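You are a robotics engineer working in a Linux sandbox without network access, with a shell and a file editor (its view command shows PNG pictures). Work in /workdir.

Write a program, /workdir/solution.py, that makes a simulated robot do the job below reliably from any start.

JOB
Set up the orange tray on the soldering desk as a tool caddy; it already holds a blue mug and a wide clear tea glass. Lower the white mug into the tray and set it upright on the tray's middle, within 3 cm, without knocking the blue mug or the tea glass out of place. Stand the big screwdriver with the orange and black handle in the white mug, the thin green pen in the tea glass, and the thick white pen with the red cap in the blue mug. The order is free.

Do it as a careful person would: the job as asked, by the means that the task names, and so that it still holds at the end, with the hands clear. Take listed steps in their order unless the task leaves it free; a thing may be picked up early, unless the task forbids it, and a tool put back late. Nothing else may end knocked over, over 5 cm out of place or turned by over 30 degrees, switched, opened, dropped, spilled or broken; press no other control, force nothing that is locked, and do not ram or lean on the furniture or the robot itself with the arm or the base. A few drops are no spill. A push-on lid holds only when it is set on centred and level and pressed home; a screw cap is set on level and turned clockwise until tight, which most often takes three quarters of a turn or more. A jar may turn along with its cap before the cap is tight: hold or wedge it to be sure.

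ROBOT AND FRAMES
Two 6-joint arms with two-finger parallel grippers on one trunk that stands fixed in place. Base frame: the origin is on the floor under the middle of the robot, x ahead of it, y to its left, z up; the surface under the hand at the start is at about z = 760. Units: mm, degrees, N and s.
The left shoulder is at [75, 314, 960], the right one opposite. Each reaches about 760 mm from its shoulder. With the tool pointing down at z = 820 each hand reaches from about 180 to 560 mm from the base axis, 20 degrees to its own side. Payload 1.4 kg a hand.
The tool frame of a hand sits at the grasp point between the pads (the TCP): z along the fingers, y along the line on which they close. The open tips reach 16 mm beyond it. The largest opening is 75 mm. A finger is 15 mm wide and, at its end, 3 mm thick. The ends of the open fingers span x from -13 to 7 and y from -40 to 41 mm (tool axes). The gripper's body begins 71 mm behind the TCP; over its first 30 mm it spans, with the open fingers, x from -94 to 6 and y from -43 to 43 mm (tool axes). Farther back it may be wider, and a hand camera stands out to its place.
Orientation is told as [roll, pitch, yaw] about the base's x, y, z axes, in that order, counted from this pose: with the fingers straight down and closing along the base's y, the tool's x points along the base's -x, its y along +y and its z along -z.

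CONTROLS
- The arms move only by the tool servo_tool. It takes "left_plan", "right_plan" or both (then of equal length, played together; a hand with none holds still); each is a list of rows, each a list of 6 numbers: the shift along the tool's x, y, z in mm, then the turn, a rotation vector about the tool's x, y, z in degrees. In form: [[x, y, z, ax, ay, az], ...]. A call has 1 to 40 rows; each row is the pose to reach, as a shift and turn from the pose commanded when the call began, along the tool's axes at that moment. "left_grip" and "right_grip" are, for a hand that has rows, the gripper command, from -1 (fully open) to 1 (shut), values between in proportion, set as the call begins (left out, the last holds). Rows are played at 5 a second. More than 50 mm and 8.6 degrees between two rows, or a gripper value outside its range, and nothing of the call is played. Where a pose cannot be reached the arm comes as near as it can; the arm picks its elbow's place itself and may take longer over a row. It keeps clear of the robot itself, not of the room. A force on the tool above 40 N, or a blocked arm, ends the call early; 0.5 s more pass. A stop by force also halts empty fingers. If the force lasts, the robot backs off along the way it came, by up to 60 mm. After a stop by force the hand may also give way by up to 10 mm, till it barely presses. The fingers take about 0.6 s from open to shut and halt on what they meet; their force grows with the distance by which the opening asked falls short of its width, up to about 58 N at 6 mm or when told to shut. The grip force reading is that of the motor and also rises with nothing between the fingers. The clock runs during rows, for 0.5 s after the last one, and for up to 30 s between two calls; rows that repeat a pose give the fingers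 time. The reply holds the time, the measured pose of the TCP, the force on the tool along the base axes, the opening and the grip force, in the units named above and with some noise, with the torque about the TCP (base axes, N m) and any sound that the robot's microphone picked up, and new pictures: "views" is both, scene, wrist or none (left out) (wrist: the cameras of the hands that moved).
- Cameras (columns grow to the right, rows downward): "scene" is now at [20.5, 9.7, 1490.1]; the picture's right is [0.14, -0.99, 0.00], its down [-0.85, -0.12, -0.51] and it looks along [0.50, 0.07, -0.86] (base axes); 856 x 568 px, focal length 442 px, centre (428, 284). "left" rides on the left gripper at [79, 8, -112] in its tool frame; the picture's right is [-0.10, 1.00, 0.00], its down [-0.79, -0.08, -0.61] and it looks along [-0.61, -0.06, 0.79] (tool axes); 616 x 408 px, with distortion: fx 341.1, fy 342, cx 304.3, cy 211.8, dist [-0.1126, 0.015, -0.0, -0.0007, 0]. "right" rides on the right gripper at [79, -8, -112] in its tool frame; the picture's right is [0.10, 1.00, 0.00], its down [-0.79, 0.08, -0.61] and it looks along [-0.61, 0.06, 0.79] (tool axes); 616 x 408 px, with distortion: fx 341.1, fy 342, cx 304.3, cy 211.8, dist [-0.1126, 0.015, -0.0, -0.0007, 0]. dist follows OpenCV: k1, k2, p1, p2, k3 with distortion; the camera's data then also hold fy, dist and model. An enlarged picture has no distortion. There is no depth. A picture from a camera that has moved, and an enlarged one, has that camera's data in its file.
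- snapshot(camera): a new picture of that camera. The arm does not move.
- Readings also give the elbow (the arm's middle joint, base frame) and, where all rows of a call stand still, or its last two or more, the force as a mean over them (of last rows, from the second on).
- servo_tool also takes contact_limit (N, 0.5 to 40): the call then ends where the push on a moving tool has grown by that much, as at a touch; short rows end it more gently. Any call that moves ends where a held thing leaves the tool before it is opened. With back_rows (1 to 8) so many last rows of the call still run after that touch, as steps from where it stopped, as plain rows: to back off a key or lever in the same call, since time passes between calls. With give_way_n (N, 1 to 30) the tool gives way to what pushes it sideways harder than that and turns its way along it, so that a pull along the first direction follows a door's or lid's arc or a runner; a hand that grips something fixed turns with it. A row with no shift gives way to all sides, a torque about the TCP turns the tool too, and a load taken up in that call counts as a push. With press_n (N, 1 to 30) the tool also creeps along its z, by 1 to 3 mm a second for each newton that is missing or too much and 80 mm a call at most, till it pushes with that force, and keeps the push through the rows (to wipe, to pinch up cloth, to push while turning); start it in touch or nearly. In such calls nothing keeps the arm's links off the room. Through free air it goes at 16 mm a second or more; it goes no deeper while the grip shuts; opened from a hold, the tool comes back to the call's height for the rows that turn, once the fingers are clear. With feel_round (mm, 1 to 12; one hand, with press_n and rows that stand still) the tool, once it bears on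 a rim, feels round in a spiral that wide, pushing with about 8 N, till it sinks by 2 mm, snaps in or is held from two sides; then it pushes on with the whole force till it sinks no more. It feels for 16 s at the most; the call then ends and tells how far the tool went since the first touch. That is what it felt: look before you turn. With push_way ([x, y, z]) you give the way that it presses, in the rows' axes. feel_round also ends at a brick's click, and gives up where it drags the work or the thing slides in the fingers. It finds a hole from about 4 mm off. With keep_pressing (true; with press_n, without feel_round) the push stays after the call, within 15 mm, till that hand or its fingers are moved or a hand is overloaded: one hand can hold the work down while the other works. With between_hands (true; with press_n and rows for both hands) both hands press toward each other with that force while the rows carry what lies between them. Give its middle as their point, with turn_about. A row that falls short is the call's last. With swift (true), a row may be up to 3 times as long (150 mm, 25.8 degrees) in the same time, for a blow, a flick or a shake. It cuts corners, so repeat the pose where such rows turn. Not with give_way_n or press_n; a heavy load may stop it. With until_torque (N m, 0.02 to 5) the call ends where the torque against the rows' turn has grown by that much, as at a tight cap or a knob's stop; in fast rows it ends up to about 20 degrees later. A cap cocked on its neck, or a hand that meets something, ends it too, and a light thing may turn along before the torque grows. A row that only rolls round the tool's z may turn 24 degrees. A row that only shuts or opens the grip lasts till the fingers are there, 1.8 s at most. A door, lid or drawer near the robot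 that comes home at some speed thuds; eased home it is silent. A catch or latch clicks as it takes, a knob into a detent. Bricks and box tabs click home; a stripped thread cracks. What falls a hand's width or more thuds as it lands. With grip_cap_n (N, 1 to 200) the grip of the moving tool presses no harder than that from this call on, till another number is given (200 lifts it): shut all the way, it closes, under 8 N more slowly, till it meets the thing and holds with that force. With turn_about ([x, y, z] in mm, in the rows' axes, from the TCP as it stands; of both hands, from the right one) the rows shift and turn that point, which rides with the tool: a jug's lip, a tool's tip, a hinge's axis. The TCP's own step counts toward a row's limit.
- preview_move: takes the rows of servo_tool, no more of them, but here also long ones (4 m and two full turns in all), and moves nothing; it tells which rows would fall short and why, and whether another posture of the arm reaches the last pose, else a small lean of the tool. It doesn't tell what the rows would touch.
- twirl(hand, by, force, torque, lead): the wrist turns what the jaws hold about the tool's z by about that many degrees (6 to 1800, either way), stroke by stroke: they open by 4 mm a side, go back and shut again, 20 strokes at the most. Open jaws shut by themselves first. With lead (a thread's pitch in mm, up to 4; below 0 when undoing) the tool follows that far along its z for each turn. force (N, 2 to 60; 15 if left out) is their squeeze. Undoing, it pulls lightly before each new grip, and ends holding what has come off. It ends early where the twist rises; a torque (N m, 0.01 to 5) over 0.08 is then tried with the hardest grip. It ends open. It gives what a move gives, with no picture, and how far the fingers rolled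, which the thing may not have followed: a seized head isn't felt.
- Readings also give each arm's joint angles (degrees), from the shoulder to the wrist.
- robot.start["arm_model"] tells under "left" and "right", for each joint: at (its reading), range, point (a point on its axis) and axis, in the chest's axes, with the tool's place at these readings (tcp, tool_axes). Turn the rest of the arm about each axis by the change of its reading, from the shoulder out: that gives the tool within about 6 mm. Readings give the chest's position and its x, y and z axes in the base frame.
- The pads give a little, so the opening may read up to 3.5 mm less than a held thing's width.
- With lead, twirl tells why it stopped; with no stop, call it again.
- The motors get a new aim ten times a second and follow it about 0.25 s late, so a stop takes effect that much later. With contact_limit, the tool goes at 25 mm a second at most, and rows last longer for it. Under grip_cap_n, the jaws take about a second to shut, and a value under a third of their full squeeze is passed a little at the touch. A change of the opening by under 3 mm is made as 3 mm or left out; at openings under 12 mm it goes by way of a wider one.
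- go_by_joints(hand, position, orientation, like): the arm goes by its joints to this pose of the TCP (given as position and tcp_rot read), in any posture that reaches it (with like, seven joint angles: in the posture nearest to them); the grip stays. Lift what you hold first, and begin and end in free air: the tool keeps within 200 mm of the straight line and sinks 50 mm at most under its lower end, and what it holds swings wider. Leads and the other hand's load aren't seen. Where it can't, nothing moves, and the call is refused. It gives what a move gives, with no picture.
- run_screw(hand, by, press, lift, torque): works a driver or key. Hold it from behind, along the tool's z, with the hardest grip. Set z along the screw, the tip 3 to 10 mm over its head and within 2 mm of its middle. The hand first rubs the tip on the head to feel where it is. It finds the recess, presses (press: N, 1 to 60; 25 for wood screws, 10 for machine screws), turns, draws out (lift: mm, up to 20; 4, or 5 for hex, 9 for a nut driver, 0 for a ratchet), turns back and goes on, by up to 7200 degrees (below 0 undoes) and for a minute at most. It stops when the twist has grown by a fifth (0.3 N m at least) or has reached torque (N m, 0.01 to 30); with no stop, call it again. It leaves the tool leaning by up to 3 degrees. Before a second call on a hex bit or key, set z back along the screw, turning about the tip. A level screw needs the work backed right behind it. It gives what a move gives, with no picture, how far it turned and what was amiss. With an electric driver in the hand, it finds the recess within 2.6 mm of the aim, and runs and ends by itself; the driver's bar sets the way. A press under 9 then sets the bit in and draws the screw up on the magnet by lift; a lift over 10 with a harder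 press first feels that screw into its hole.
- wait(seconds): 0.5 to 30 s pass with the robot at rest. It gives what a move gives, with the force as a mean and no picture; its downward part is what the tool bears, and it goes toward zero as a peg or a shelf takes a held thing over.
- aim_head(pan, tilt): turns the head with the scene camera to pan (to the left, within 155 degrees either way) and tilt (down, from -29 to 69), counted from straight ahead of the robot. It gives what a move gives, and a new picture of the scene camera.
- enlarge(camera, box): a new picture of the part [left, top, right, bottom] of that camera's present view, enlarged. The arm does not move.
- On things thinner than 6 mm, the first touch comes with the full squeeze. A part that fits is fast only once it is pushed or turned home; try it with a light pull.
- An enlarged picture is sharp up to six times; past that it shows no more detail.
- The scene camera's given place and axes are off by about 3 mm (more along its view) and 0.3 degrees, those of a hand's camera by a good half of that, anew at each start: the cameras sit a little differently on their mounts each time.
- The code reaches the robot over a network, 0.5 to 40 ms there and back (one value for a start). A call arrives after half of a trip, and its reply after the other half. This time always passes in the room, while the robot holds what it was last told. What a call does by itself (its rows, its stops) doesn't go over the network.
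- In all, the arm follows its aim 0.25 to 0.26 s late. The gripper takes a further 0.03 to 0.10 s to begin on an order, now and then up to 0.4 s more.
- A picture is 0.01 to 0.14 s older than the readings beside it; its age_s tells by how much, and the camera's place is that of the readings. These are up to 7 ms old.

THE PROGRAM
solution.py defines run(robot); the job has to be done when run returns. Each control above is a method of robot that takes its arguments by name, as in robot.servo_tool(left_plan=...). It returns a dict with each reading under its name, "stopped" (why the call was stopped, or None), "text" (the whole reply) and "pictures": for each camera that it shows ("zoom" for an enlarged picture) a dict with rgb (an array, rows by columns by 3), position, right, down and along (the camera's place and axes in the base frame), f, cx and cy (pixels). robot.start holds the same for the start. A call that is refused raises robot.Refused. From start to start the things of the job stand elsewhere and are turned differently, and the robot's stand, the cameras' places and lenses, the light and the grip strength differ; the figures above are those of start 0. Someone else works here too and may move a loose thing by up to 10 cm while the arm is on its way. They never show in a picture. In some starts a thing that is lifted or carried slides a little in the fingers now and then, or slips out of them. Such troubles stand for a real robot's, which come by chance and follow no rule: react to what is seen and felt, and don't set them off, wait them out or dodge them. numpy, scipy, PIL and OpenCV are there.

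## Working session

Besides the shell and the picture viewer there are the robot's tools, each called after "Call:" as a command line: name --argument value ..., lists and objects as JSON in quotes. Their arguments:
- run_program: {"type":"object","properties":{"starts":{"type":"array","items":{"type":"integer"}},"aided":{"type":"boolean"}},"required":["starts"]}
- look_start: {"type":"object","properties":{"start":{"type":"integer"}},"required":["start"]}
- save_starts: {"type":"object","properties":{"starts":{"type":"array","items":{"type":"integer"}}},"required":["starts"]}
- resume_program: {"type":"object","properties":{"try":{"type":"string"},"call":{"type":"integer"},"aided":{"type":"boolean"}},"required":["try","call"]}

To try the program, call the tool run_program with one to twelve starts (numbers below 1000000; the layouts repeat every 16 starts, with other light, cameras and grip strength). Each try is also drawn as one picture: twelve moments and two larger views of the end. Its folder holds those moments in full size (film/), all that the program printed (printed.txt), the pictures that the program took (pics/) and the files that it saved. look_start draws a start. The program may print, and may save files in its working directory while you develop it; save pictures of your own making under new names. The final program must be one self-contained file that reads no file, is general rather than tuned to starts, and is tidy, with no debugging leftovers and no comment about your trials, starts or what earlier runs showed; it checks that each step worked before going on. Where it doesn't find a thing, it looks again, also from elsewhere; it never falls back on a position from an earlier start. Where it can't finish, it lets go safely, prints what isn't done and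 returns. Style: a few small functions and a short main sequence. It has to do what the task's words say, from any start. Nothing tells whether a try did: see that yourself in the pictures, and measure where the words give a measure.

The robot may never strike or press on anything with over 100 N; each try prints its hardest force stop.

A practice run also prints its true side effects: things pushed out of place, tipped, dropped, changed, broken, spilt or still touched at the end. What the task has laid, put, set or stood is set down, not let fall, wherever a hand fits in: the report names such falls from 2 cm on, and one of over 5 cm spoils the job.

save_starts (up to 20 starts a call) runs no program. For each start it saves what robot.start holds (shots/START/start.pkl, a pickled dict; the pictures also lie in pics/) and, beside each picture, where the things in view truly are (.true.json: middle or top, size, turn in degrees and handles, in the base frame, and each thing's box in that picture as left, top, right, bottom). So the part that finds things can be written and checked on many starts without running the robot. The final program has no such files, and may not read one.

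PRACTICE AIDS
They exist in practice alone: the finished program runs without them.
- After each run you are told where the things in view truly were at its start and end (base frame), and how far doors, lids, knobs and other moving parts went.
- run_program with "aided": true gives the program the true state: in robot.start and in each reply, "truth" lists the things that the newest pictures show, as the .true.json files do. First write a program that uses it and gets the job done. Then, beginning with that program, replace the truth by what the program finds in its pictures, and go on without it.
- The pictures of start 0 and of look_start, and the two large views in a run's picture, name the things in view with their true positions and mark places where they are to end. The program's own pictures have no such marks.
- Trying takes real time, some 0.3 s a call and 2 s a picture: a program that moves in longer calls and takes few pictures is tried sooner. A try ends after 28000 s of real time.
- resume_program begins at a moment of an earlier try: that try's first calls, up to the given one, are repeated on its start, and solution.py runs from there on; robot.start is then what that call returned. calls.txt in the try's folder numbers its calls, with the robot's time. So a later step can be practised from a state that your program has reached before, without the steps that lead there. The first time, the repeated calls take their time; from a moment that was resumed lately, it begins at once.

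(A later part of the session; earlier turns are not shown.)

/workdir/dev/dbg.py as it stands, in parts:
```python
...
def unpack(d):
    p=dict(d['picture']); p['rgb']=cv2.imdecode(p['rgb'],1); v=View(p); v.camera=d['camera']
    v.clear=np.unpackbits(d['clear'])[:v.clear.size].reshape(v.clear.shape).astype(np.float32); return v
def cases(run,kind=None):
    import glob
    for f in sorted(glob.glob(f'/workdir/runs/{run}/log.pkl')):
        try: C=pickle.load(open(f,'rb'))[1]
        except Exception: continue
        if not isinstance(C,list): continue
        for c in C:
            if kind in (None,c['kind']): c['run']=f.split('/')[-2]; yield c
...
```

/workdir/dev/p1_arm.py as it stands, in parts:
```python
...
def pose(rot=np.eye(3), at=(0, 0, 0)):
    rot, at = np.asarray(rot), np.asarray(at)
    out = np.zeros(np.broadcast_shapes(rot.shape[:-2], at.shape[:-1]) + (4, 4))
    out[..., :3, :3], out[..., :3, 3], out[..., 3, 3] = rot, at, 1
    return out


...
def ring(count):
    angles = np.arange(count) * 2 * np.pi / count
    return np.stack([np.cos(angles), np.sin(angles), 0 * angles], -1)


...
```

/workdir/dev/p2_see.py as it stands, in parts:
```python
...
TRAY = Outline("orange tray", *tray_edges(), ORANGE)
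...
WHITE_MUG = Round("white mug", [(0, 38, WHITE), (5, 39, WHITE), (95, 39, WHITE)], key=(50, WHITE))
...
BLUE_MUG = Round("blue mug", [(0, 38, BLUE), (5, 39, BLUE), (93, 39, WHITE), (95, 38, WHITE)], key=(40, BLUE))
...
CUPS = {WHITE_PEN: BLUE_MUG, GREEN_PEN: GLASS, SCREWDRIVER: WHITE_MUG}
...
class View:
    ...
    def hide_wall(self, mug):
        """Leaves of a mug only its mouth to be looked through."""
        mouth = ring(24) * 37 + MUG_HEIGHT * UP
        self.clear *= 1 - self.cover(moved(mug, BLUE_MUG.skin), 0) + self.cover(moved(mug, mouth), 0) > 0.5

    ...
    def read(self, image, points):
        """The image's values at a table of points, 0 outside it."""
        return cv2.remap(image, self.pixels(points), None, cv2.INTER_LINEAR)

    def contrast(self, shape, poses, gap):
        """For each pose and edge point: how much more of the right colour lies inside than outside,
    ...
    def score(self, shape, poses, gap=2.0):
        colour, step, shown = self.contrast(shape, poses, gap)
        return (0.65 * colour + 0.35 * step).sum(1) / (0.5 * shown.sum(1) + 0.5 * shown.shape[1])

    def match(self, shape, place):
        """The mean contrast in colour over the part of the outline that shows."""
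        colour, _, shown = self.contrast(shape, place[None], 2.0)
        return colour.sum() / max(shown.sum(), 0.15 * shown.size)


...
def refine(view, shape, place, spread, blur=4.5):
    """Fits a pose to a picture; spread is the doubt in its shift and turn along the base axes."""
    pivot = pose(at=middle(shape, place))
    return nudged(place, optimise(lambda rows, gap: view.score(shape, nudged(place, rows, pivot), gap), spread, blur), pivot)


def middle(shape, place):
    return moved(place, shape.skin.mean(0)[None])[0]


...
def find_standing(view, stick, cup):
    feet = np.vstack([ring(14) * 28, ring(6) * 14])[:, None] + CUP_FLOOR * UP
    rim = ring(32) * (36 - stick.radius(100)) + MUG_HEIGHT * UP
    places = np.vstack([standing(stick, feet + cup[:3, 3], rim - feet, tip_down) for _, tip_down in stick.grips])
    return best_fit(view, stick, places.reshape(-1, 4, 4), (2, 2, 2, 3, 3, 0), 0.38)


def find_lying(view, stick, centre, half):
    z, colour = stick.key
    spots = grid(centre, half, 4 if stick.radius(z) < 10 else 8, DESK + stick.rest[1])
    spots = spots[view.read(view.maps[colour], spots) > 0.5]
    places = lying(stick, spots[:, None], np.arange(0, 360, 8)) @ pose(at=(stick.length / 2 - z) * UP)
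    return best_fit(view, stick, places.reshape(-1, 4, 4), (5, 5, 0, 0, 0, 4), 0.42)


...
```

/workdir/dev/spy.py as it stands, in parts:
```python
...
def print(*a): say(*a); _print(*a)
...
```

```bash
cd /workdir; cat runs/016_start2/trace.txt | cut -c1-260 | tail -40; cat dev/dbg.py; cat dev/t11.py; OPENBLAS_NUM_THREADS=1 python -c "
import pickle
L,C=pickle.load(open('runs/016_start2/log.pkl','rb'))
print(set(k for l in L for k in l[2]))
"; tail -5 runs/016_start2/calls.txt | cut -c1-400
```

```text
[80 t185] Setback: the arm fell short
[85 t191] survey  front 390 tra [544,102,775] -0 m0.45|gla [553,4,809] 0 m0.94|bmug [549,203,810] 0 m0.55|wmug [542,101,810] -36 m0.85|gpen [472,-139,765] 52 m0.77|scr [594,-284,772] 165 m0.65
[87 t203] Setback: the arm fell short
[92 t210] survey  front 390 tra [544,102,775] -0 m0.45|gla [553,4,809] 0 m0.94|bmug [549,203,810] 0 m0.55|wmug [542,101,810] -36 m0.85|gpen [472,-139,765] 52 m0.77|scr [594,-284,772] 165 m0.65
[94 t222] Setback: the arm fell short
[99 t228] survey  front 390 tra [544,102,775] -0 m0.45|gla [553,4,809] 0 m0.94|bmug [549,203,810] 0 m0.55|wmug [542,101,810] -36 m0.85|gpen [472,-139,765] 52 m0.77|scr [594,-284,772] 165 m0.65
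[99 t228] TAKE green pen right joints [ 16.  33. 112.  16.  14. -34.] grip [12.  0. 26.] [-91.  -0.  41.]
[101 t240] Setback: the arm fell short
[102 t244] Setback: the arm fell short
[107 t251] survey  front 390 tra [544,101,775] -0 m0.46|gla [553,4,809] 0 m0.93|bmug [549,203,810] 0 m0.55|wmug [542,101,810] -36 m0.87|gpen [472,-139,765] 52 m0.76|scr [594,-284,772] 165 m0.65
[107 t251] TAKE green pen right joints [ 16.  33. 111.  16.  14. -34.] grip [12.  0. 26.] [-91.  -0.  41.]
[109 t262] Setback: the arm fell short
[110 t266] Setback: the arm fell short
[115 t273] survey  front 390 tra [544,102,775] -0 m0.45|gla [553,4,809] 0 m0.94|bmug [549,203,810] 0 m0.55|wmug [542,101,810] -36 m0.85|gpen [472,-139,765] 52 m0.76|scr [594,-284,772] 165 m0.65
[115 t273] TAKE green pen right joints [ 16.  33. 111.  16.  14. -34.] grip [12.  0. 26.] [-91.  -0.  41.]
[117 t285] Setback: the arm fell short
[118 t289] Setback: the arm fell short
[123 t296] survey  front 390 tra [544,102,775] -0 m0.45|gla [553,4,809] 0 m0.94|bmug [549,203,810] 0 m0.55|wmug [543,101,810] -36 m0.88|gpen [472,-139,765] 52 m0.75|scr [594,-284,772] 165 m0.66
[123 t296] TAKE green pen right joints [ 16.  33. 111.  16.  14. -34.] grip [12.  0. 26.] [-91.  -0.  41.]
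[125 t309] Setback: the arm fell short
[126 t312] Setback: the arm fell short
[131 t319] survey  front 390 tra [544,102,775] -0 m0.45|gla [553,4,809] 0 m0.94|bmug [549,203,810] 0 m0.55|wmug [542,101,810] -36 m0.86|gpen [472,-139,765] 52 m0.76|scr [594,-284,772] 165 m0.65
[131 t319] TAKE green pen right joints [ 16.  33. 111.  16.  14. -34.] grip [12.  0. 26.] [-91.  -0.  41.]
[133 t331] Setback: the arm fell short
[134 t335] Setback: the arm fell short
[139 t342] survey  front 390 tra [544,102,775] -0 m0.45|gla [553,4,809] 0 m0.94|bmug [549,203,810] 0 m0.55|wmug [542,101,810] -36 m0.86|gpen [472,-139,765] 52 m0.77|scr [594,-284,772] 165 m0.65
[139 t342] TAKE screwdriver right joints [ 3. 60. 60. 45. -4. 17.] grip [  1.   0. 155.] [-95.   0. -31.]
[141 t352] Setback: the arm fell short
[142 t356] Setback: the arm fell short
[147 t362] survey  front 390 tra [544,102,775] -0 m0.45|gla [553,4,809] 0 m0.94|bmug [549,203,810] 0 m0.55|wmug [542,101,810] -36 m0.85|gpen [472,-139,765] 52 m0.76|scr [594,-284,772] 165 m0.66
[147 t362] Setback: no grip on the screwdriver can be reached
[151 t368] survey  front 390 tra [544,102,775] -0 m0.47|gla [553,4,809] 0 m0.94|bmug [549,203,810] 0 m0.55|wmug [542,101,810] -36 m0.84|gpen [472,-139,765] 52 m0.76|scr [594,-284,772] 165 m0.65
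[151 t368] Setback: no grip on the screwdriver can be reached
[155 t374] survey  front 390 tra [544,103,775] -0 m0.44|gla [553,4,809] 0 m0.94|bmug [549,203,810] 0 m0.55|wmug [542,101,810] -36 m0.84|gpen [472,-139,765] 52 m0.76|scr [594,-284,772] 165 m0.65
[155 t374] Setback: no grip on the screwdriver can be reached
[159 t380] survey  front 390 tra [544,102,775] -0 m0.45|gla [553,4,809] 0 m0.94|bmug [549,203,810] 0 m0.55|wmug [542,101,810] -36 m0.84|gpen [472,-139,765] 52 m0.76|scr [594,-284,772] 165 m0.66
[159 t380] Setback: no grip on the screwdriver can be reached
[163 t386] survey  front 390 tra [544,102,775] -0 m0.45|gla [553,4,809] 0 m0.94|bmug [549,203,810] 0 m0.55|wmug [542,101,810] -36 m0.85|gpen [472,-139,765] 52 m0.77|scr [594,-284,772] 165 m0.66
[163 t386] Not in place: white pen, green pen, screwdriver
[163 t386] cpu 94 MB 310
import pickle, json, time
np.set_printoptions(precision=1, suppress=True, linewidth=170)
def draw(view, items, img=None):
    im = view.picture['rgb'].copy() if img is None else img
    if img is None: im[view.clear < .5] = im[view.clear < .5] // 2 + (0, 0, 90)
    for shape, place, *col in items:
        if place is None: continue
        a, b, c = shape.outline(place[None], view.eye, 0.01)
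        for u, v in view.pixels(a[0]):
            if abs(u) < 5000 and abs(v) < 5000: cv2.circle(im, (int(u * 16), int(v * 16)), 20, col[0] if col else (0, 255, 255), -1, cv2.LINE_AA, 4)
    return im
PAL = np.array([(255, 128, 0), (255, 0, 0), (0, 255, 0), (0, 0, 255), (255, 255, 255), (160, 0, 200), (0, 0, 0), (0, 0, 0)])
def paint(view): return np.clip(np.tensordot(view.maps[:8], PAL, (0, 0)), 0, 255).astype(np.uint8)
def sheet(ims, name, cols=3, size=(616, 408)):
    ims = [cv2.resize(i, size, interpolation=cv2.INTER_AREA) for i in ims]
    ims += [ims[0] * 0] * (-len(ims) % cols)
    cv2.imwrite(f'/workdir/pics/{name}.png', np.vstack([np.hstack(ims[i:i + cols]) for i in range(0, len(ims), cols)])[..., ::-1])
def mid(shape, place): return moved(place, UP[None] * shape.length / 2)[0]
SH={s.name:s for s in (TRAY,GLASS,BLUE_MUG,WHITE_MUG,SCREWDRIVER,GREEN_PEN,WHITE_PEN)}
def unpack(d):
    p=dict(d['picture']); p['rgb']=cv2.imdecode(p['rgb'],1); v=View(p); v.camera=d['camera']
    v.clear=np.unpackbits(d['clear'])[:v.clear.size].reshape(v.clear.shape).astype(np.float32); return v
def cases(run,kind=None):
    import glob
    for f in sorted(glob.glob(f'/workdir/runs/{run}/log.pkl')):
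        try: C=pickle.load(open(f,'rb'))[1]
        except Exception: continue
        if not isinstance(C,list): continue
        for c in C:
            if kind in (None,c['kind']): c['run']=f.split('/')[-2]; yield c
def grey(m): return np.repeat((m*255).astype(np.uint8)[...,None],3,2)
exec(open('/workdir/dev/p1_arm.py').read()); import pickle,sys
np.set_printoptions(precision=1, suppress=True, linewidth=200)
class R: pass
side,run,lo,hi=sys.argv[1],sys.argv[2],int(sys.argv[3]),int(sys.argv[4])
L,C=pickle.load(open(f'/workdir/runs/{run}/log.pkl','rb'))
r=R(); r.start=pickle.load(open(f"/workdir/shots/{int(run.split('start')[1])}/start.pkl",'rb')); a=Arm(r,side)
for i,(k,arg,rep) in enumerate(L):
    if side+'_plan' not in arg: continue
    rows=np.array(arg[side+'_plan']); prev=a.read_pose(); a.command=a.command@to_pose(rows[-1]); a.reading=rep
    m=a.read_pose(); tag=''
    if 'press_n' in arg: tag='PRESS'
    if rep['stopped']: tag+='STOP'
    if lo<=i+1<=hi:
        print(i+1,len(rows),'at',m[:3,3].round(),'meas-cmd',m[:3,3]-a.command[:3,3],'Jcmd',a.joints(a.command).round(),'J',a.joints(m).round(),rep[side+'_joint angles'],tag,[k for k in rep if not k.startswith(('left','right','chest','head'))])
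    if tag: a.command=m
{'right_mean force', '5.12 times; it has an f, cx and cy of its own', 'chest axes', 'stopped', 'right_width', 'left_position', '5.41 times; it has an f, cx and cy of its own', 'left_wrist_force', '3.46 times; it has an f, cx and cy of its own', 'left_tcp_rot', 'right_elbow', 'right_position', 'left_grasp_force', 'chest position', "right joints allow a turn about the tool's z of", '3.74 times; it has an f, cx and cy of its own', 'right_joint angles', 'right hand out of reach, approached as far as the arm can', 'left_torque', '4.81 times; it has an f, cx and cy of its own', 'right_wrist_force', '3.48 times; it has an f, cx and cy of its own', 't', 'right_tcp_rot', 'head pan, tilt', 'left_joint angles', 'left_mean force', "left joints allow a turn about the tool's z of", 'left_elbow', 'right_torque', '4.90 times; it has an f, cx and cy of its own', 'left_width', '3.81 times; it has an f, cx and cy of its own', 'right_grasp_force'}
159 380.8 s enlarge
160 386.0 s aim_head
161 386.5 s enlarge
162 386.6 s enlarge
163 386.7 s enlarge
```

```bash
cd /workdir; OPENBLAS_NUM_THREADS=1 python -c "
import pickle,glob
for f in sorted(glob.glob('runs/01[456]*/log.pkl')):
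    try: L,C=pickle.load(open(f,'rb'))
    except Exception as e: continue
    for i,l in enumerate(L):
        for k,v in l[2].items():
            if 'reach' in k or 'short' in k: print(f,i+1,k,'=>',str(v)[:200])
" | head -30; OPENBLAS_NUM_THREADS=1 python dev/t11.py right 016_start2 66 88 | cut -c1-230
```

```text
runs/016_start2/log.pkl 73 right hand out of reach, approached as far as the arm can => row 21 (row 21: joint 4 at its end (1 is at the shoulder); short by 23.0 mm and 3.0 degrees)
runs/016_start4/log.pkl 74 right hand out of reach, approached as far as the arm can => row 1 (row 1: the arm can't take that pose from this posture; short by 0.0 mm and 5.0 degrees)
66 40 at [ 302. -569.  962.] meas-cmd [ 3.9 -0.8 13.9] Jcmd [-48.  21.  86.  65.   2. -11.] J [-46.  21.  82.  68.  -2. -10.] [-46.1, 21.4, 0.0, 82.3, 67.6, 91.7, -9.6]  ['stopped', 't']
67 12 at [ 202. -563.  982.] meas-cmd [ 3.2 -0.6 18.4] Jcmd [-61.  17.  90.  76.   1. -13.] J [-59.  16.  86.  79.  -2. -11.] [-58.9, 16.1, 0.0, 85.9, 78.9, 92.1, -10.8]  ['stopped', 't']
72 3 at [ 202. -563.  982.] meas-cmd [ 3.4 -0.5 18.2] Jcmd [-61.  17.  90.  76.   1. -13.] J [-59.  16.  86.  79.  -2. -11.] [-58.9, 16.1, 0.0, 85.9, 78.9, 92.1, -10.8]  ['stopped', 't']
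73 26 at [ 374. -161. 1015.] meas-cmd [ 33.3 -67.  -16.5] Jcmd [36. 23. 64. 87.  1. -2.] J [24. 25. 65. 87. -0. -4.] [24.4, 25.1, 0.0, 65.4, 87.3, 90.3, -3.5]  ['stopped', 't']
74 26 at [ 146. -595.  981.] meas-cmd [-52.  -33.1  17.7] Jcmd [-61.  17.  90.  76.   1. -13.] J [-71.  17.  84.  79.  -3. -11.] [-70.6, 17.5, 0.0, 84.2, 78.6, 92.8, -11.5]  ['stopped', 't']
79 3 at [ 146. -595.  981.] meas-cmd [-52.2 -32.9  17.6] Jcmd [-61.  17.  90.  76.   1. -13.] J [-71.  17.  84.  79.  -3. -12.] [-70.6, 17.4, 0.0, 84.3, 78.6, 92.8, -11.5]  ['stopped', 't']
80 26 at [ 374. -162. 1015.] meas-cmd [ 33.4 -67.  -16.8] Jcmd [36. 23. 64. 87.  1. -2.] J [24. 25. 65. 88. -0. -3.] [24.3, 25.2, 0.0, 65.3, 87.5, 90.2, -3.3]  ['stopped', 't']
81 26 at [ 146. -594.  981.] meas-cmd [-52.3 -32.2  17.6] Jcmd [-61.  17.  90.  76.   1. -13.] J [-71.  17.  84.  79.  -3. -11.] [-70.6, 17.4, 0.0, 84.4, 78.6, 92.8, -11.5]  ['stopped', 't']
86 3 at [ 146. -595.  981.] meas-cmd [-52.5 -32.4  17.7] Jcmd [-61.  17.  90.  76.   1. -13.] J [-71.  17.  84.  79.  -3. -11.] [-70.6, 17.4, 0.0, 84.4, 78.6, 92.8, -11.5]  ['stopped', 't']
87 26 at [ 374. -161. 1015.] meas-cmd [ 33.5 -67.  -16.5] Jcmd [36. 23. 64. 87.  1. -2.] J [24. 26. 65. 88. -0. -3.] [24.4, 25.6, 0.0, 64.7, 87.9, 90.2, -3.2]  ['stopped', 't']
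88 26 at [ 146. -595.  981.] meas-cmd [-52.4 -32.4  17.6] Jcmd [-61.  17.  90.  76.   1. -13.] J [-71.  17.  84.  79.  -3. -11.] [-70.6, 17.4, 0.0, 84.3, 78.6, 92.8, -11.4]  ['stopped', 't']
```

```bash
cd /workdir; cat dev/t12.py; cat dev/t9.py; ls runs | tr '\n' ' '
```

```text
for f in ('p1_arm','p2_see','dbg'): exec(open(f'/workdir/dev/{f}.py').read())
import sys
bf=best_fit
def best_fit(v,s,p,sp,l): return bf(v,s,p,sp,-1)
last={}
for c in cases(sys.argv[1],'survey'):
    P={SH[k]:p for k,p in c['places'].items()}
    key=str([np.round(t['centre'],-1).tolist() for t in c['truth'] if 'pen' in t['name'] or 'screwd' in t['name']])
    if key in last: continue
    last[key]=1
    v=unpack(c['views'][1])
    for m in (BLUE_MUG,WHITE_MUG):
        if m in P: v.hide_wall(P[m])
    out=[]
    for s,cup in CUPS.items():
        f=find_standing(v,s,P[cup]); tr=[t['centre'][2]>800 for t in c['truth'] if t['name']=={'screwdriver': 'cross screwdriver', 'green pen': 'pen', 'white pen': 'flux pen'}[s.name]]
        out.append(f"{s.name[:3]} {tr} m{v.match(s,f):.2f} s{v.score(s,f[None])[0]:.2f} sh{v.contrast(s,f[None],2.)[2].mean():.2f} {f[2,2]:.1f}")
    print(c['run'],c['n'],*out,sep=' | '); 
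for f in ('p1_arm.py','p2_see.py','p3_plan.py','p4_job.py','dbg.py'): exec(open(f).read())
import sys
for s in map(int,sys.argv[1:]):
    st=pickle.load(open(f'../shots/{s}/start.pkl','rb')); t0=time.time()
    class R: start=st
    L,Rr=Arm(R,'left'),Arm(R,'right'); D=Desk(R)
    TT=json.load(open(f'../shots/{s}/pics/000_scene.true.json'))['things']; T={}
    for t in TT: T.setdefault(t['name'],t)
    c=np.array(T['dispatch tray']['top'])-(0,0,3)
    P=D.places={TRAY:pose(at=c),BLUE_MUG:pose(at=c+(0,97,3)),GLASS:pose(at=c+(9,-99,3))}; D.front=c[0]-160
    m=[t for t in TT if t['name']=='mug' and t['centre'][2]<809]
    if m: P[WHITE_MUG]=pose(at=np.array(m[0]['centre'])*(1,1,0)+(-18,0,760))
    for sh,n in ((SCREWDRIVER,'cross screwdriver'),(GREEN_PEN,'pen'),(WHITE_PEN,'flux pen')):
        if n in T: P[sh]=lying(sh,T[n]['centre'],T[n]['yaw']+(0 if sh is WHITE_PEN else 180))
    D.clutter=np.stack(every(c[0]+np.arange(230,300,8),c[1]-np.arange(300,620,8),np.arange(760,870,8)),-1)
    def show(arm,sh,grip,goals):
        if grip is None: return 'NONE'
        rm=D.room(sh); h=P[sh]@grip; r=goals.rate(arm,rm,grip); k=r.argmax(); e=goals.ends[k]@grip; P[sh]=goals.ends[k]
        return f"{'z%.0f'%grip[2,3]} pick c{rm.round_hand(h[None],spread_for(sh))[0]:.0f} j{arm.margin(h):.0f} t{np.degrees(np.arccos(-h[2,2])):.0f} put[{r[k]:.0f}] c{rm.round_hand(e[None],goals.opening)[0]:.0f} j{arm.margin(e):.0f} t{np.degrees(np.arccos(-e[2,2])):.0f} v{abs(unit(HEAD-e[:3,3])@e[:3,1]):.2f} l{np.degrees(np.arccos(abs(P[sh][2,2]))):.0f}"
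    out=[str(s)]
    if m: out.append('mug '+show(L,WHITE_MUG,*plan_mug(L,D)))
    else: P[WHITE_MUG]=pose(at=c+(-8,0,3))
    for sh in CUPS:
        if sh not in P: out.append('?'); continue
        for _ in range(2):
            if not D.is_done(sh): out.append(sh.name[:3]+' '+show(Rr,sh,*plan_stick(Rr,D,sh)))
    print(' | '.join(out),round(time.time()-t0),flush=True)
002_start0 003_start0 003_start4 003_start8 004_start0 005_start0 006_start0 007_start1 008_start1 009_start1 010_start1 011_start1 012_start1 013_start1 014_start1 015_start0 015_start2 015_start3 015_start4 015_start5 015_start6 016_start0 016_start2 016_start3 016_start4 
```

```bash
cd /workdir; cat > dev/t13.py <<'E'
for f in ('p1_arm','p2_see','dbg'): exec(open(f'/workdir/dev/{f}.py').read())
import sys
bf=best_fit
def best_fit(v,s,p,sp,l): return bf(v,s,p,sp,-1)
last={}
NM={'screwdriver': 'cross screwdriver', 'green pen': 'pen', 'white pen': 'flux pen'}
for c in cases(sys.argv[1],'survey'):
    if not c['truth']: continue
    P={SH[k]:p for k,p in c['places'].items()}
    key=str([np.round(t['centre'],-1).tolist() for t in c['truth'] if 'pen' in t['name'] or 'screwd' in t['name']])
    if key in last: continue
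    last[key]=1
    V=[unpack(x) for x in c['views'][1:4]]
    for v in V:
      for m in (BLUE_MUG,WHITE_MUG):
        if m in P: v.hide_wall(P[m])
    spots = P[TRAY][:3, 3] + np.outer((0, -340, 330), (0, 1, 0))
    out=[]
    for s,cup in CUPS.items():
        tr=[t['centre'][2]>800 for t in c['truth'] if t['name']==NM[s.name]]
        f=find_standing(V[0],s,P[cup]) if cup in P else None
        ms=lambda v,f: '  -  ' if f is None else f"{v.match(s,f)*100:.0f}/{v.score(s,f[None])[0]*100:.0f}"
        out.append(f"{s.name[:3]} {'UP' if any(tr) else 'ly'} S {ms(V[0],f)} L "+' '.join(ms(v,find_lying(v,s,sp,(210,230))) for v,sp in zip(V,spots)))
    print(c['run'][-8:],c['n'],*out,sep=' | ',flush=True)
E
OPENBLAS_NUM_THREADS=1 timeout 560 python dev/t13.py '016*' & OPENBLAS_NUM_THREADS=1 timeout 560 python dev/t13.py '01[45]_start[16]' > /tmp/b.txt; wait; cat /tmp/b.txt
```

```text
6_start0 | 8 | whi ly S 18/20 L 1/33 80/87 2/34 | gre ly S 24/42 L 24/40 80/87 20/37 | scr ly S 43/38 L 74/80 73/80 24/34
6_start0 | 69 | whi UP S 58/71 L 47/46   -   48/46 | gre ly S 23/42 L 23/40 80/87 23/40 | scr ly S 20/29 L 74/81 73/80 13/28
6_start0 | 98 | whi UP S 59/72 L 48/46   -   49/47 | gre UP S 60/70 L 60/71 31/49 23/40 | scr ly S 17/26 L 74/81 73/80 13/28
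6_start0 | 126 | whi UP S 58/71 L 47/46   -   49/47 | gre UP S 59/70 L 54/65 32/49 21/37 | scr ly S 15/24 L 19/38 69/79 14/29
6_start0 | 156 | whi UP S 64/64 L 48/46   -   48/45 | gre UP S 59/70 L 60/71 57/68 20/37 | scr UP S 59/59 L 24/35 16/36 16/30
6_start2 | 8 | whi ly S 13/17 L 3/34 79/86 4/34 | gre ly S 22/40 L 75/70 74/83 25/39 | scr ly S 0/1 L 18/38 65/76 21/32
6_start2 | 71 | whi UP S 20/35 L 4/34   -   5/36 | gre ly S 25/42 L 77/71 74/83 25/39 | scr ly S 13/24 L 13/34 66/76 16/32
6_start3 | 8 | whi ly S 26/18 L 2/34 78/86 3/33 | gre ly S 27/49 L 86/76 88/92 17/38 | scr ly S 41/19 L 20/37 71/81 23/32
6_start3 | 71 | whi UP S 53/60 L 55/50   -   55/50 | gre ly S 26/48 L 86/75 88/92 21/38 | scr ly S 14/24 L 20/37 71/81 15/28
6_start3 | 100 | whi UP S 56/62 L 56/51   -   55/51 | gre UP S 70/76 L 55/66 32/50 21/38 | scr ly S 15/26 L 21/37 71/81 16/30
6_start3 | 130 | whi UP S 53/47 L 52/49   -   50/47 | gre UP S 71/76 L 55/67 32/50 21/38 | scr UP S 57/61 L 36/44 22/38 16/33
6_start4 | 8 | whi ly S 33/22 L 1/33 74/83 3/34 | gre ly S 23/47 L 76/72 74/83 19/38 | scr ly S 0/0 L 16/32 72/81 16/28
6_start4 | 81 | whi UP S 65/70 L 52/56   -   53/57 | gre ly S 24/48 L 77/74 74/83 23/39 | scr ly S 14/20 L 16/32 72/81 10/29
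6_start4 | 109 | whi UP S 65/70 L 54/58   -   54/57 | gre UP S 75/84 L 60/70 60/70 20/38 | scr ly S 14/21 L 20/41 71/81 15/28
6_start4 | 138 | whi UP S 64/70 L 54/57   -   54/57 | gre UP S 75/84 L 61/71 60/70 18/38 | scr UP S 53/58 L 32/40 11/36 17/32
4_start1 | 8 | whi ly S 26/20 L -5/30   -     -   | gre ly S 25/47 L 82/88   -     -   | scr ly S 0/0 L 19/39   -     -  
4_start1 | 75 | whi UP S 61/67 L -3/31   -     -   | gre ly S 24/46 L 82/88   -     -   | scr ly S 12/22 L 19/39   -     -  
4_start1 | 105 | whi UP S 61/67 L -3/29   -     -   | gre UP S 62/75 L 53/67   -     -   | scr ly S 20/28 L 26/45   -     -  
4_start1 | 135 | whi UP S 62/67 L -7/28   -     -   | gre UP S 61/75 L 53/68   -     -   | scr UP S 70/66 L 23/40   -     -  
5_start6 | 8 | whi ly S 19/16 L 1/34   -     -   | gre ly S 20/44 L 23/42   -     -   | scr ly S 14/23 L 7/28   -     -  
5_start6 | 93 | whi UP S 57/50 L 55/50   -     -   | gre ly S 26/49 L 20/38   -     -   | scr ly S 14/26 L 9/33   -     -  
5_start6 | 122 | whi UP S 51/58 L 54/51   -     -   | gre UP S 63/76 L 50/66   -     -   | scr ly S 13/30 L 15/34   -     -  
5_start6 | 153 | whi UP S 53/59 L 58/50   -     -   | gre UP S 61/75 L 50/66   -     -   | scr UP S 44/48 L 36/40   -     -  
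```

```bash
cd /workdir; cat > dev/t14.py <<'E'
for f in ('p1_arm','p2_see','dbg'): exec(open(f'/workdir/dev/{f}.py').read())
import sys
for c in cases(sys.argv[1],'hold'):
    P={SH[k]:p for k,p in c['places'].items()}; sh=SH[c['shape']]; cup=CUPS.get(sh,TRAY)
    place=c['hand']@inv(c['grip'])
    d=norm((middle(sh,place)-P[cup][:3,3])[:2])
    if d>90: continue
    V=[unpack(x) for x in c['views']]
    out=[]
    for v in V:
        f=refine(v,cup,P[cup],(4,4,4,0,0,0),8)
        fs=[refine(v,cup,pose(at=o)@P[cup],(4,4,4,0,0,0),8) for o in ring(4)*40]
        out.append(f"m{v.match(cup,f):.2f} sh{v.contrast(cup,f[None],2.)[2].mean():.2f} d{(f-P[cup])[:3,3]} off40 {[round(float(v.match(cup,x)),2) for x in fs]}")
    print(c['run'][-8:],c['n'],cup.name,*out,sep=' | ',flush=True)
E
OPENBLAS_NUM_THREADS=1 timeout 560 python dev/t14.py '01[6]*'
```

```text
6_start0 | 25 | orange tray | m0.24 sh0.46 d[ 0.5 -1.6 -0.4] off40 [0.07, 0.23, 0.12, 0.12] | m0.43 sh0.46 d[-0.5  0.1 -0.6] off40 [0.39, 0.26, 0.32, 0.11]
6_start0 | 56 | blue mug | m0.00 sh0.00 d[0. 0. 0.] off40 [0.0, 0.0, 0.0, 0.0] | m0.54 sh0.87 d[ 1.1  0.4 -1.6] off40 [0.53, 0.53, 0.51, 0.55]
6_start0 | 86 | tea glass | m0.00 sh0.00 d[0. 0. 0.] off40 [0.0, 0.0, 0.0, 0.0] | m0.99 sh1.00 d[ 0.2  0.1 -0.3] off40 [0.06, 0.04, 0.03, 0.04]
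6_start0 | 143 | white mug | m0.00 sh0.00 d[0. 0. 0.] off40 [0.0, 0.0, 0.0, 0.0] | m0.00 sh0.14 d[-2.3  1.  -1.6] off40 [0.36, 0.0, 0.0, 0.21]
6_start2 | 26 | orange tray | m0.29 sh0.47 d[2.8 1.4 4.1] off40 [0.12, 0.11, 0.18, 0.12] | m0.45 sh0.40 d[-4.4 -2.3  5.7] off40 [0.41, 0.09, 0.26, 0.1]
6_start2 | 58 | blue mug | m0.00 sh0.00 d[0. 0. 0.] off40 [0.0, 0.0, 0.0, 0.0] | m0.60 sh0.82 d[-2.2 -0.8  2.8] off40 [0.52, 0.6, 0.58, 0.59]
6_start3 | 26 | orange tray | m0.16 sh0.41 d[-0.9  1.3  0.1] off40 [0.06, 0.06, 0.08, 0.13] | m0.35 sh0.50 d[-1.5  0.4  1.7] off40 [0.34, 0.19, 0.28, 0.08]
6_start3 | 58 | blue mug | m0.00 sh0.00 d[0. 0. 0.] off40 [0.0, 0.0, 0.0, 0.0] | m0.54 sh0.85 d[-0.6 -0.3  0.8] off40 [0.53, 0.55, 0.51, 0.01]
6_start3 | 87 | tea glass | m0.00 sh0.00 d[0. 0. 0.] off40 [0.0, 0.0, 0.0, 0.0] | m0.95 sh1.00 d[-1.7  0.1  1.7] off40 [0.93, 0.05, 0.05, 0.05]
6_start3 | 117 | white mug | m0.00 sh0.00 d[0. 0. 0.] off40 [0.0, 0.0, 0.0, 0.0] | m0.85 sh0.42 d[-2.7 -0.   2.5] off40 [0.24, 0.17, 0.83, 0.08]
6_start4 | 37 | orange tray | m0.29 sh0.50 d[-0.7 -2.6  2.9] off40 [0.09, 0.16, 0.13, 0.19] | m0.49 sh0.40 d[-1.3 -0.3  1.7] off40 [0.36, 0.07, 0.37, 0.07]
6_start4 | 68 | blue mug | m0.00 sh0.00 d[0. 0. 0.] off40 [0.0, 0.0, 0.0, 0.0] | m0.69 sh0.61 d[-1.3 -0.7  2. ] off40 [0.59, 0.6, 0.71, 0.71]
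6_start4 | 97 | tea glass | m0.00 sh0.00 d[0. 0. 0.] off40 [0.0, 0.0, 0.0, 0.0] | m0.95 sh1.00 d[-3.   0.1  3.7] off40 [0.02, 0.05, 0.05, 0.03]
6_start4 | 126 | white mug | m0.00 sh0.00 d[0. 0. 0.] off40 [0.0, 0.0, 0.0, 0.0] | m0.70 sh0.40 d[-1.1  0.3  1.4] off40 [0.14, 0.14, 0.67, 0.17]
```

```bash
cd /workdir; for r in 016_start0 016_start3 016_start4; do for s in left right; do OPENBLAS_NUM_THREADS=1 python dev/t11.py $s $r 1 12 | cut -c1-130; done; done; OPENBLAS_NUM_THREADS=1 python dev/t11.py right 016_start4 40 110 | cut -c1-130
```

```text
1 9 at [299. 568. 947.] meas-cmd [ 0.4 -1.4 -6.7] Jcmd [43. 23. 83. 71.  1. 43.] J [43. 24. 83. 70.  1. 43.] [-43.1, 23.6, 0.0, 83
2 12 at [201. 562. 957.] meas-cmd [ 1.   1.9 -2.6] Jcmd [60. 15. 93. 73.  0. 10.] J [60. 16. 92. 73.  0. 11.] [-60.1, 15.4, 0.0, 9
9 24 at [ 371.  154. 1026.] meas-cmd [-1.3  0.9 -3.7] Jcmd [-25.   6.  87.  65.   0.  -0.] J [-25.   6.  87.  65.  -0.   0.] [25.1
10 1 at [ 372.  154. 1026.] meas-cmd [-1.2  0.9 -3.7] Jcmd [-25.   6.  87.  65.   0.  -0.] J [-25.   6.  87.  65.  -0.   0.] [25.1
11 3 at [ 372.  154. 1026.] meas-cmd [-1.2  0.9 -3.5] Jcmd [-25.   6.  87.  65.   0.  -0.] J [-25.   6.  87.  65.  -0.   0.] [25.1
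12 12 at [401. 363. 944.] meas-cmd [-1.1 -1.7 -2.3] Jcmd [ 11.   3. 110.  41.   1.  -5.] J [ 11.   3. 110.  41.   1.  -5.] [-10.6,
3 10 at [ 400. -303.  949.] meas-cmd [-0.7 -0.9 -7.2] Jcmd [-0. 22. 83. 72. -0. -0.] J [-0. 23. 83. 71. -0. -0.] [-0.4, 23.0, 0.0,
4 16 at [ 203. -561.  958.] meas-cmd [ 2.9 -1.1 -1.9] Jcmd [-60.  15.  93.  73.  -0. -10.] J [-60.  15.  92.  73.  -0. -10.] [-59.
1 9 at [317. 548. 946.] meas-cmd [-1.6 -2.2 -6.5] Jcmd [39. 23. 82. 71.  1. 39.] J [39. 24. 83. 71.  1. 39.] [-39.1, 24.0, 0.0, 83
2 12 at [201. 564. 958.] meas-cmd [ 1.1  3.7 -2. ] Jcmd [60. 15. 93. 73. -0. 10.] J [60. 16. 92. 73.  0. 11.] [-60.0, 15.6, 0.0, 9
9 28 at [ 431.  111. 1032.] meas-cmd [-0.6  1.2  1.5] Jcmd [-27.  23.  65.  70.  -0.   0.] J [-27.  23.  65.  70.   0.  -0.] [27.0
10 1 at [ 431.  110. 1032.] meas-cmd [-0.7  0.9  1.5] Jcmd [-27.  23.  65.  70.  -0.   0.] J [-27.  23.  65.  70.   0.  -0.] [27.1
11 3 at [ 431.  110. 1032.] meas-cmd [-0.8  0.7  1.5] Jcmd [-27.  23.  65.  70.  -0.   0.] J [-27.  23.  65.  70.   0.  -0.] [27.1
12 12 at [428. 336. 919.] meas-cmd [ 1.5  0.4 -0.6] Jcmd [  7.  -1. 126.  15.  -1.  -4.] J [  6.  -1. 125.  16.  -1.  -4.] [-6.5, 
3 10 at [ 402. -301.  951.] meas-cmd [ 0.8 -0.4 -5. ] Jcmd [ 0. 22. 83. 72. -0. -0.] J [ 0. 23. 83. 72. -0. -0.] [0.1, 23.2, 0.0, 
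4 16 at [ 203. -560.  957.] meas-cmd [ 3.4 -0.2 -2.9] Jcmd [-60.  15.  93.  73.   0. -10.] J [-60.  15.  93.  72.  -0. -10.] [-59.
1 9 at [317. 549. 946.] meas-cmd [-0.8 -1.2 -7.5] Jcmd [39. 23. 82. 71.  1. 39.] J [39. 24. 82. 71.  1. 39.] [-39.3, 24.3, 0.0, 82
2 12 at [202. 562. 958.] meas-cmd [ 1.7  2.2 -2.5] Jcmd [60. 15. 92. 73. -0. 10.] J [60. 16. 92. 73.  0. 10.] [-59.9, 15.5, 0.0, 9
9 26 at [ 383.  110. 1028.] meas-cmd [ 0.4 -0.7 -1.5] Jcmd [-30.  13.  79.  66.   0.   0.] J [-30.  13.  79.  66.  -0.  -0.] [30.5
10 1 at [ 383.  110. 1029.] meas-cmd [ 0.3 -0.7 -1.4] Jcmd [-30.  13.  79.  66.   0.   0.] J [-30.  13.  79.  66.  -0.  -0.] [30.5
11 3 at [ 383.  109. 1029.] meas-cmd [ 0.  -1.2 -1.4] Jcmd [-30.  13.  79.  66.   0.   0.] J [-31.  13.  79.  66.  -0.  -0.] [30.6
12 18 at [431. 462. 948.] meas-cmd [0.9 0.4 5.1] Jcmd [ 26.  19.  91.  51. -16.  39.] J [ 26.  19.  90.  52. -16.  39.] [-26.2, 19
3 10 at [ 400. -301.  950.] meas-cmd [-1.8  0.  -6.8] Jcmd [-0. 22. 83. 72.  0. -0.] J [-0. 23. 83. 72.  0. -0.] [-0.3, 23.2, 0.0,
4 16 at [ 201. -561.  958.] meas-cmd [ 0.8 -0.7 -2.1] Jcmd [-60.  15.  93.  73.   0. -10.] J [-60.  15.  92.  73.  -0. -10.] [-60.
51 30 at [ 393.  -38. 1031.] meas-cmd [-0.7 -1.5  1.2] Jcmd [38. 26. 62. 71. -0.  0.] J [38. 25. 62. 71.  0.  0.] [38.2, 25.2, 0.0
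52 1 at [ 393.  -38. 1031.] meas-cmd [-0.7 -1.4  1.3] Jcmd [38. 26. 62. 71. -0.  0.] J [38. 25. 62. 71.  0.  0.] [38.2, 25.2, 0.0,
53 3 at [ 393.  -37. 1032.] meas-cmd [-0.1 -0.6  1.7] Jcmd [38. 26. 62. 71. -0.  0.] J [38. 25. 62. 71.  0.  0.] [38.3, 25.2, 0.0,
54 16 at [ 437. -311.  876.] meas-cmd [1.2 1.3 5.2] Jcmd [-3. 27. 95. 49. -1.  9.] J [-2. 27. 94. 49. -1.  9.] [-2.3, 26.8, 0.0, 9
55 1 at [ 437. -311.  876.] meas-cmd [1.  1.2 5. ] Jcmd [-3. 27. 95. 49. -1.  9.] J [-2. 27. 94. 49. -1.  9.] [-2.3, 26.8, 0.0, 94
56 8 at [ 498. -332.  820.] meas-cmd [-0.8  2.6  1.6] Jcmd [-5. 45. 78. 48. -1.  8.] J [-5. 44. 79. 47. -1.  8.] [-4.7, 44.4, 0.0,
57 1 at [ 498. -332.  820.] meas-cmd [-0.8  2.6  1.6] Jcmd [-5. 45. 78. 48. -1.  8.] J [-5. 44. 79. 47. -1.  8.] [-4.7, 44.4, 0.0,
58 11 at [ 501. -334.  790.] meas-cmd [  1.7   1.9 -28.5] Jcmd [-5. 45. 77. 48. -1.  8.] J [-5. 47. 81. 42. -1.  8.] [-4.9, 47.6, 
59 9 at [ 498. -334.  777.] meas-cmd [  0.2  -0.3 -13.2] Jcmd [-5. 47. 81. 43. -1.  8.] J [-5. 49. 81. 41. -1.  8.] [-4.9, 48.8, 0
60 9 at [ 498. -334.  777.] meas-cmd [ 0.1 -0.5 -0.2] Jcmd [-5. 49. 82. 40. -1.  8.] J [-5. 49. 82. 41. -1.  8.] [-4.9, 48.9, 0.0,
61 1 at [ 498. -334.  777.] meas-cmd [0.  0.  0.1] Jcmd [-5. 49. 82. 41. -1.  8.] J [-5. 49. 81. 41. -1.  8.] [-4.9, 48.9, 0.0, 81
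62 7 at [ 498. -337.  777.] meas-cmd [-0.6 -3.   0. ] Jcmd [-5. 49. 82. 41. -1.  8.] J [-5. 49. 81. 41. -1.  8.] [-5.1, 48.9, 0.0,
63 9 at [ 502. -337.  823.] meas-cmd [ -5.6  -1.8 -23.3] Jcmd [-5. 42. 77. 49. -1.  8.] J [-5. 44. 78. 48. -1.  8.] [-5.2, 44.6, 0
64 1 at [ 502. -337.  824.] meas-cmd [ -5.5  -1.8 -23.2] Jcmd [-5. 42. 77. 49. -1.  8.] J [-5. 44. 78. 48. -1.  8.] [-5.2, 44.6, 0
66 28 at [ 498.  165. 1029.] meas-cmd [ 1.  -2.1 -6.6] Jcmd [ 47.  33.  90. -30.  -0.   0.] J [ 47.  34.  91. -31.  -0.   1.] [46.
67 1 at [ 498.  165. 1029.] meas-cmd [ 1.  -2.1 -6.7] Jcmd [ 47.  33.  90. -30.  -0.   0.] J [ 47.  34.  91. -31.  -0.   1.] [46.7
69 2 at [ 498.  164. 1013.] meas-cmd [-1.6 -0.7 -5.6] Jcmd [ 46.  35.  94. -38.   1.  -1.] J [ 47.  35.  95. -39.   0.   0.] [46.5
70 17 at [496. 159. 962.] meas-cmd [ -6.4  -4.1 -57.1] Jcmd [ 46.  35.  94. -38.   1.  -1.] J [ 46.  40. 100. -49.   1.   0.] [46.
71 17 at [493. 154. 909.] meas-cmd [ -3.9  -3.9 -53.3] Jcmd [ 46.  40. 100. -49.   1.   0.] J [ 46.  47. 103. -58.   1.   0.] [46.
72 9 at [492. 154. 899.] meas-cmd [  0.    0.4 -10. ] Jcmd [ 46.  47. 103. -59.   1.   0.] J [ 46.  50. 103. -64.   1.   0.] [46.2
73 9 at [492. 154. 898.] meas-cmd [ 0.7  1.1 -0.7] Jcmd [ 46.  48. 103. -60.   1.   0.] J [ 46.  50. 103. -65.   1.   0.] [46.2, 5
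74 3 at [492. 155. 901.] meas-cmd [-0.1  0.7  3.4] Jcmd [ 46.  50. 103. -65.   1.   0.] J [ 46.  50. 103. -66.   1.   0.] [46.2, 5
75 14 at [489. 148. 963.] meas-cmd [ -4.5  -7.5 -48.1] Jcmd [ 46.  36. 101. -52.   1.   0.] J [ 46.  40. 106. -59.   1.   0.] [46.
76 40 at [ 260. -573.  909.] meas-cmd [ -2.4  -7.8 -36.9] Jcmd [-52.  14.  95.  61.   0.  -9.] J [-53.  17. 101.  53.   0. -11.] [
77 8 at [ 209. -568.  919.] meas-cmd [ -2.2  -6.8 -38.7] Jcmd [-59.  13.  95.  69.   0. -10.] J [-60.  16. 100.  61.   0. -11.] [-
82 3 at [ 208. -568.  919.] meas-cmd [ -2.8  -6.5 -38.6] Jcmd [-59.  13.  95.  69.   0. -10.] J [-60.  16. 100.  61.   0. -11.] [-
83 22 at [ 459. -231.  834.] meas-cmd [ -3.3 -11.5 -31.3] Jcmd [-6. 36. 93. 52. 30. 81.] J [-7. 39. 97. 46. 29. 80.] [-7.3, 39.0, 
84 1 at [ 459. -231.  834.] meas-cmd [ -3.3 -11.5 -31.3] Jcmd [-6. 36. 93. 52. 30. 81.] J [-7. 39. 97. 46. 29. 79.] [-7.3, 39.0, 0
85 1 at [ 458. -230.  823.] meas-cmd [ -3.2 -10.3 -32.3] Jcmd [-6. 38. 94. 50. 30. 81.] J [-7. 41. 97. 45. 30. 80.] [-7.3, 40.8, 0
86 1 at [ 458. -230.  823.] meas-cmd [ -3.2 -10.2 -32.3] Jcmd [-6. 38. 94. 50. 30. 81.] J [-7. 41. 97. 45. 30. 79.] [-7.3, 40.8, 0
87 12 at [ 462. -231.  789.] meas-cmd [  0.2  -9.8 -66.5] Jcmd [-6. 38. 93. 51. 30. 80.] J [-7. 46. 97. 39. 30. 79.] [-7.3, 45.8, 
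88 9 at [ 458. -230.  776.] meas-cmd [ -0.7   1.3 -12.3] Jcmd [-7. 45. 97. 39. 30. 79.] J [-7. 47. 98. 38. 30. 79.] [-7.4, 47.4, 0
89 9 at [ 458. -230.  776.] meas-cmd [-0.7  1.1 -0.3] Jcmd [-7. 47. 98. 38. 30. 79.] J [-7. 47. 98. 37. 30. 78.] [-7.5, 47.6, 0.0,
90 1 at [ 458. -230.  776.] meas-cmd [0. 0. 0.] Jcmd [-7. 47. 98. 37. 30. 78.] J [-7. 47. 98. 37. 30. 78.] [-7.5, 47.6, 0.0, 97.7,
91 7 at [ 459. -230.  776.] meas-cmd [ 0.4 -0.2  0. ] Jcmd [-7. 47. 98. 37. 30. 78.] J [-8. 48. 98. 37. 31. 79.] [-7.7, 47.7, 0.0,
92 9 at [ 462. -231.  823.] meas-cmd [ -5.    0.7 -19.5] Jcmd [-7. 39. 96. 45. 30. 78.] J [-7. 41. 97. 43. 30. 79.] [-7.5, 40.7, 0
93 1 at [ 462. -231.  823.] meas-cmd [ -5.    0.7 -19.6] Jcmd [-7. 39. 96. 45. 30. 78.] J [-7. 41. 97. 43. 30. 79.] [-7.5, 40.7, 0
95 38 at [ 508.  -32. 1023.] meas-cmd [ -2.9   1.1 -14.5] Jcmd [ 25.  25.  72.  38.  25. -25.] J [ 25.  25.  75.  35.  25. -25.] [
96 1 at [ 508.  -32. 1023.] meas-cmd [ -2.9   1.2 -14.5] Jcmd [ 25.  25.  72.  38.  25. -25.] J [ 25.  25.  75.  35.  25. -25.] [2
98 1 at [ 510.  -32. 1016.] meas-cmd [ -2.3   4.4 -12. ] Jcmd [ 24.  25.  75.  34.  26. -25.] J [ 25.  25.  77.  33.  25. -25.] [2
99 17 at [508. -39. 959.] meas-cmd [ -3.8   0.6 -68.5] Jcmd [ 24.  24.  77.  33.  27. -25.] J [ 24.  25.  90.  20.  26. -25.] [24.
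100 16 at [506. -42. 917.] meas-cmd [ -1.1  -2.6 -42.3] Jcmd [ 24.  25.  90.  19.  26. -25.] J [ 24.  26.  98.   9.  26. -25.] [23
101 9 at [507. -43. 900.] meas-cmd [  1.   -0.9 -16.3] Jcmd [ 24.  27.  98.  10.  26. -26.] J [ 23.  28. 100.   6.  27. -26.] [23.
102 9 at [506. -41. 900.] meas-cmd [ 1.4  2.2 -0.3] Jcmd [ 24.  28. 100.   7.  26. -26.] J [ 24.  28. 101.   5.  27. -25.] [23.6, 
103 3 at [506. -41. 901.] meas-cmd [ 0.  -0.1  1.2] Jcmd [ 24.  28. 101.   5.  27. -25.] J [ 24.  28. 100.   5.  27. -25.] [23.6, 
104 14 at [508. -43. 979.] meas-cmd [ -0.7  -3.2 -28.9] Jcmd [ 24.  21.  87.  23.  27. -25.] J [ 24.  23.  89.  22.  26. -26.] [23
105 32 at [ 209. -564.  957.] meas-cmd [-2.  -2.6 -0.6] Jcmd [-59.  13.  95.  69.   0. -10.] J [-58.  13.  95.  68.  -2. -10.] [-5
110 3 at [ 208. -564.  957.] meas-cmd [-3.1 -2.8 -0.5] Jcmd [-59.  13.  95.  69.   0. -10.] J [-58.  13.  95.  68.  -2. -10.] [-58
```

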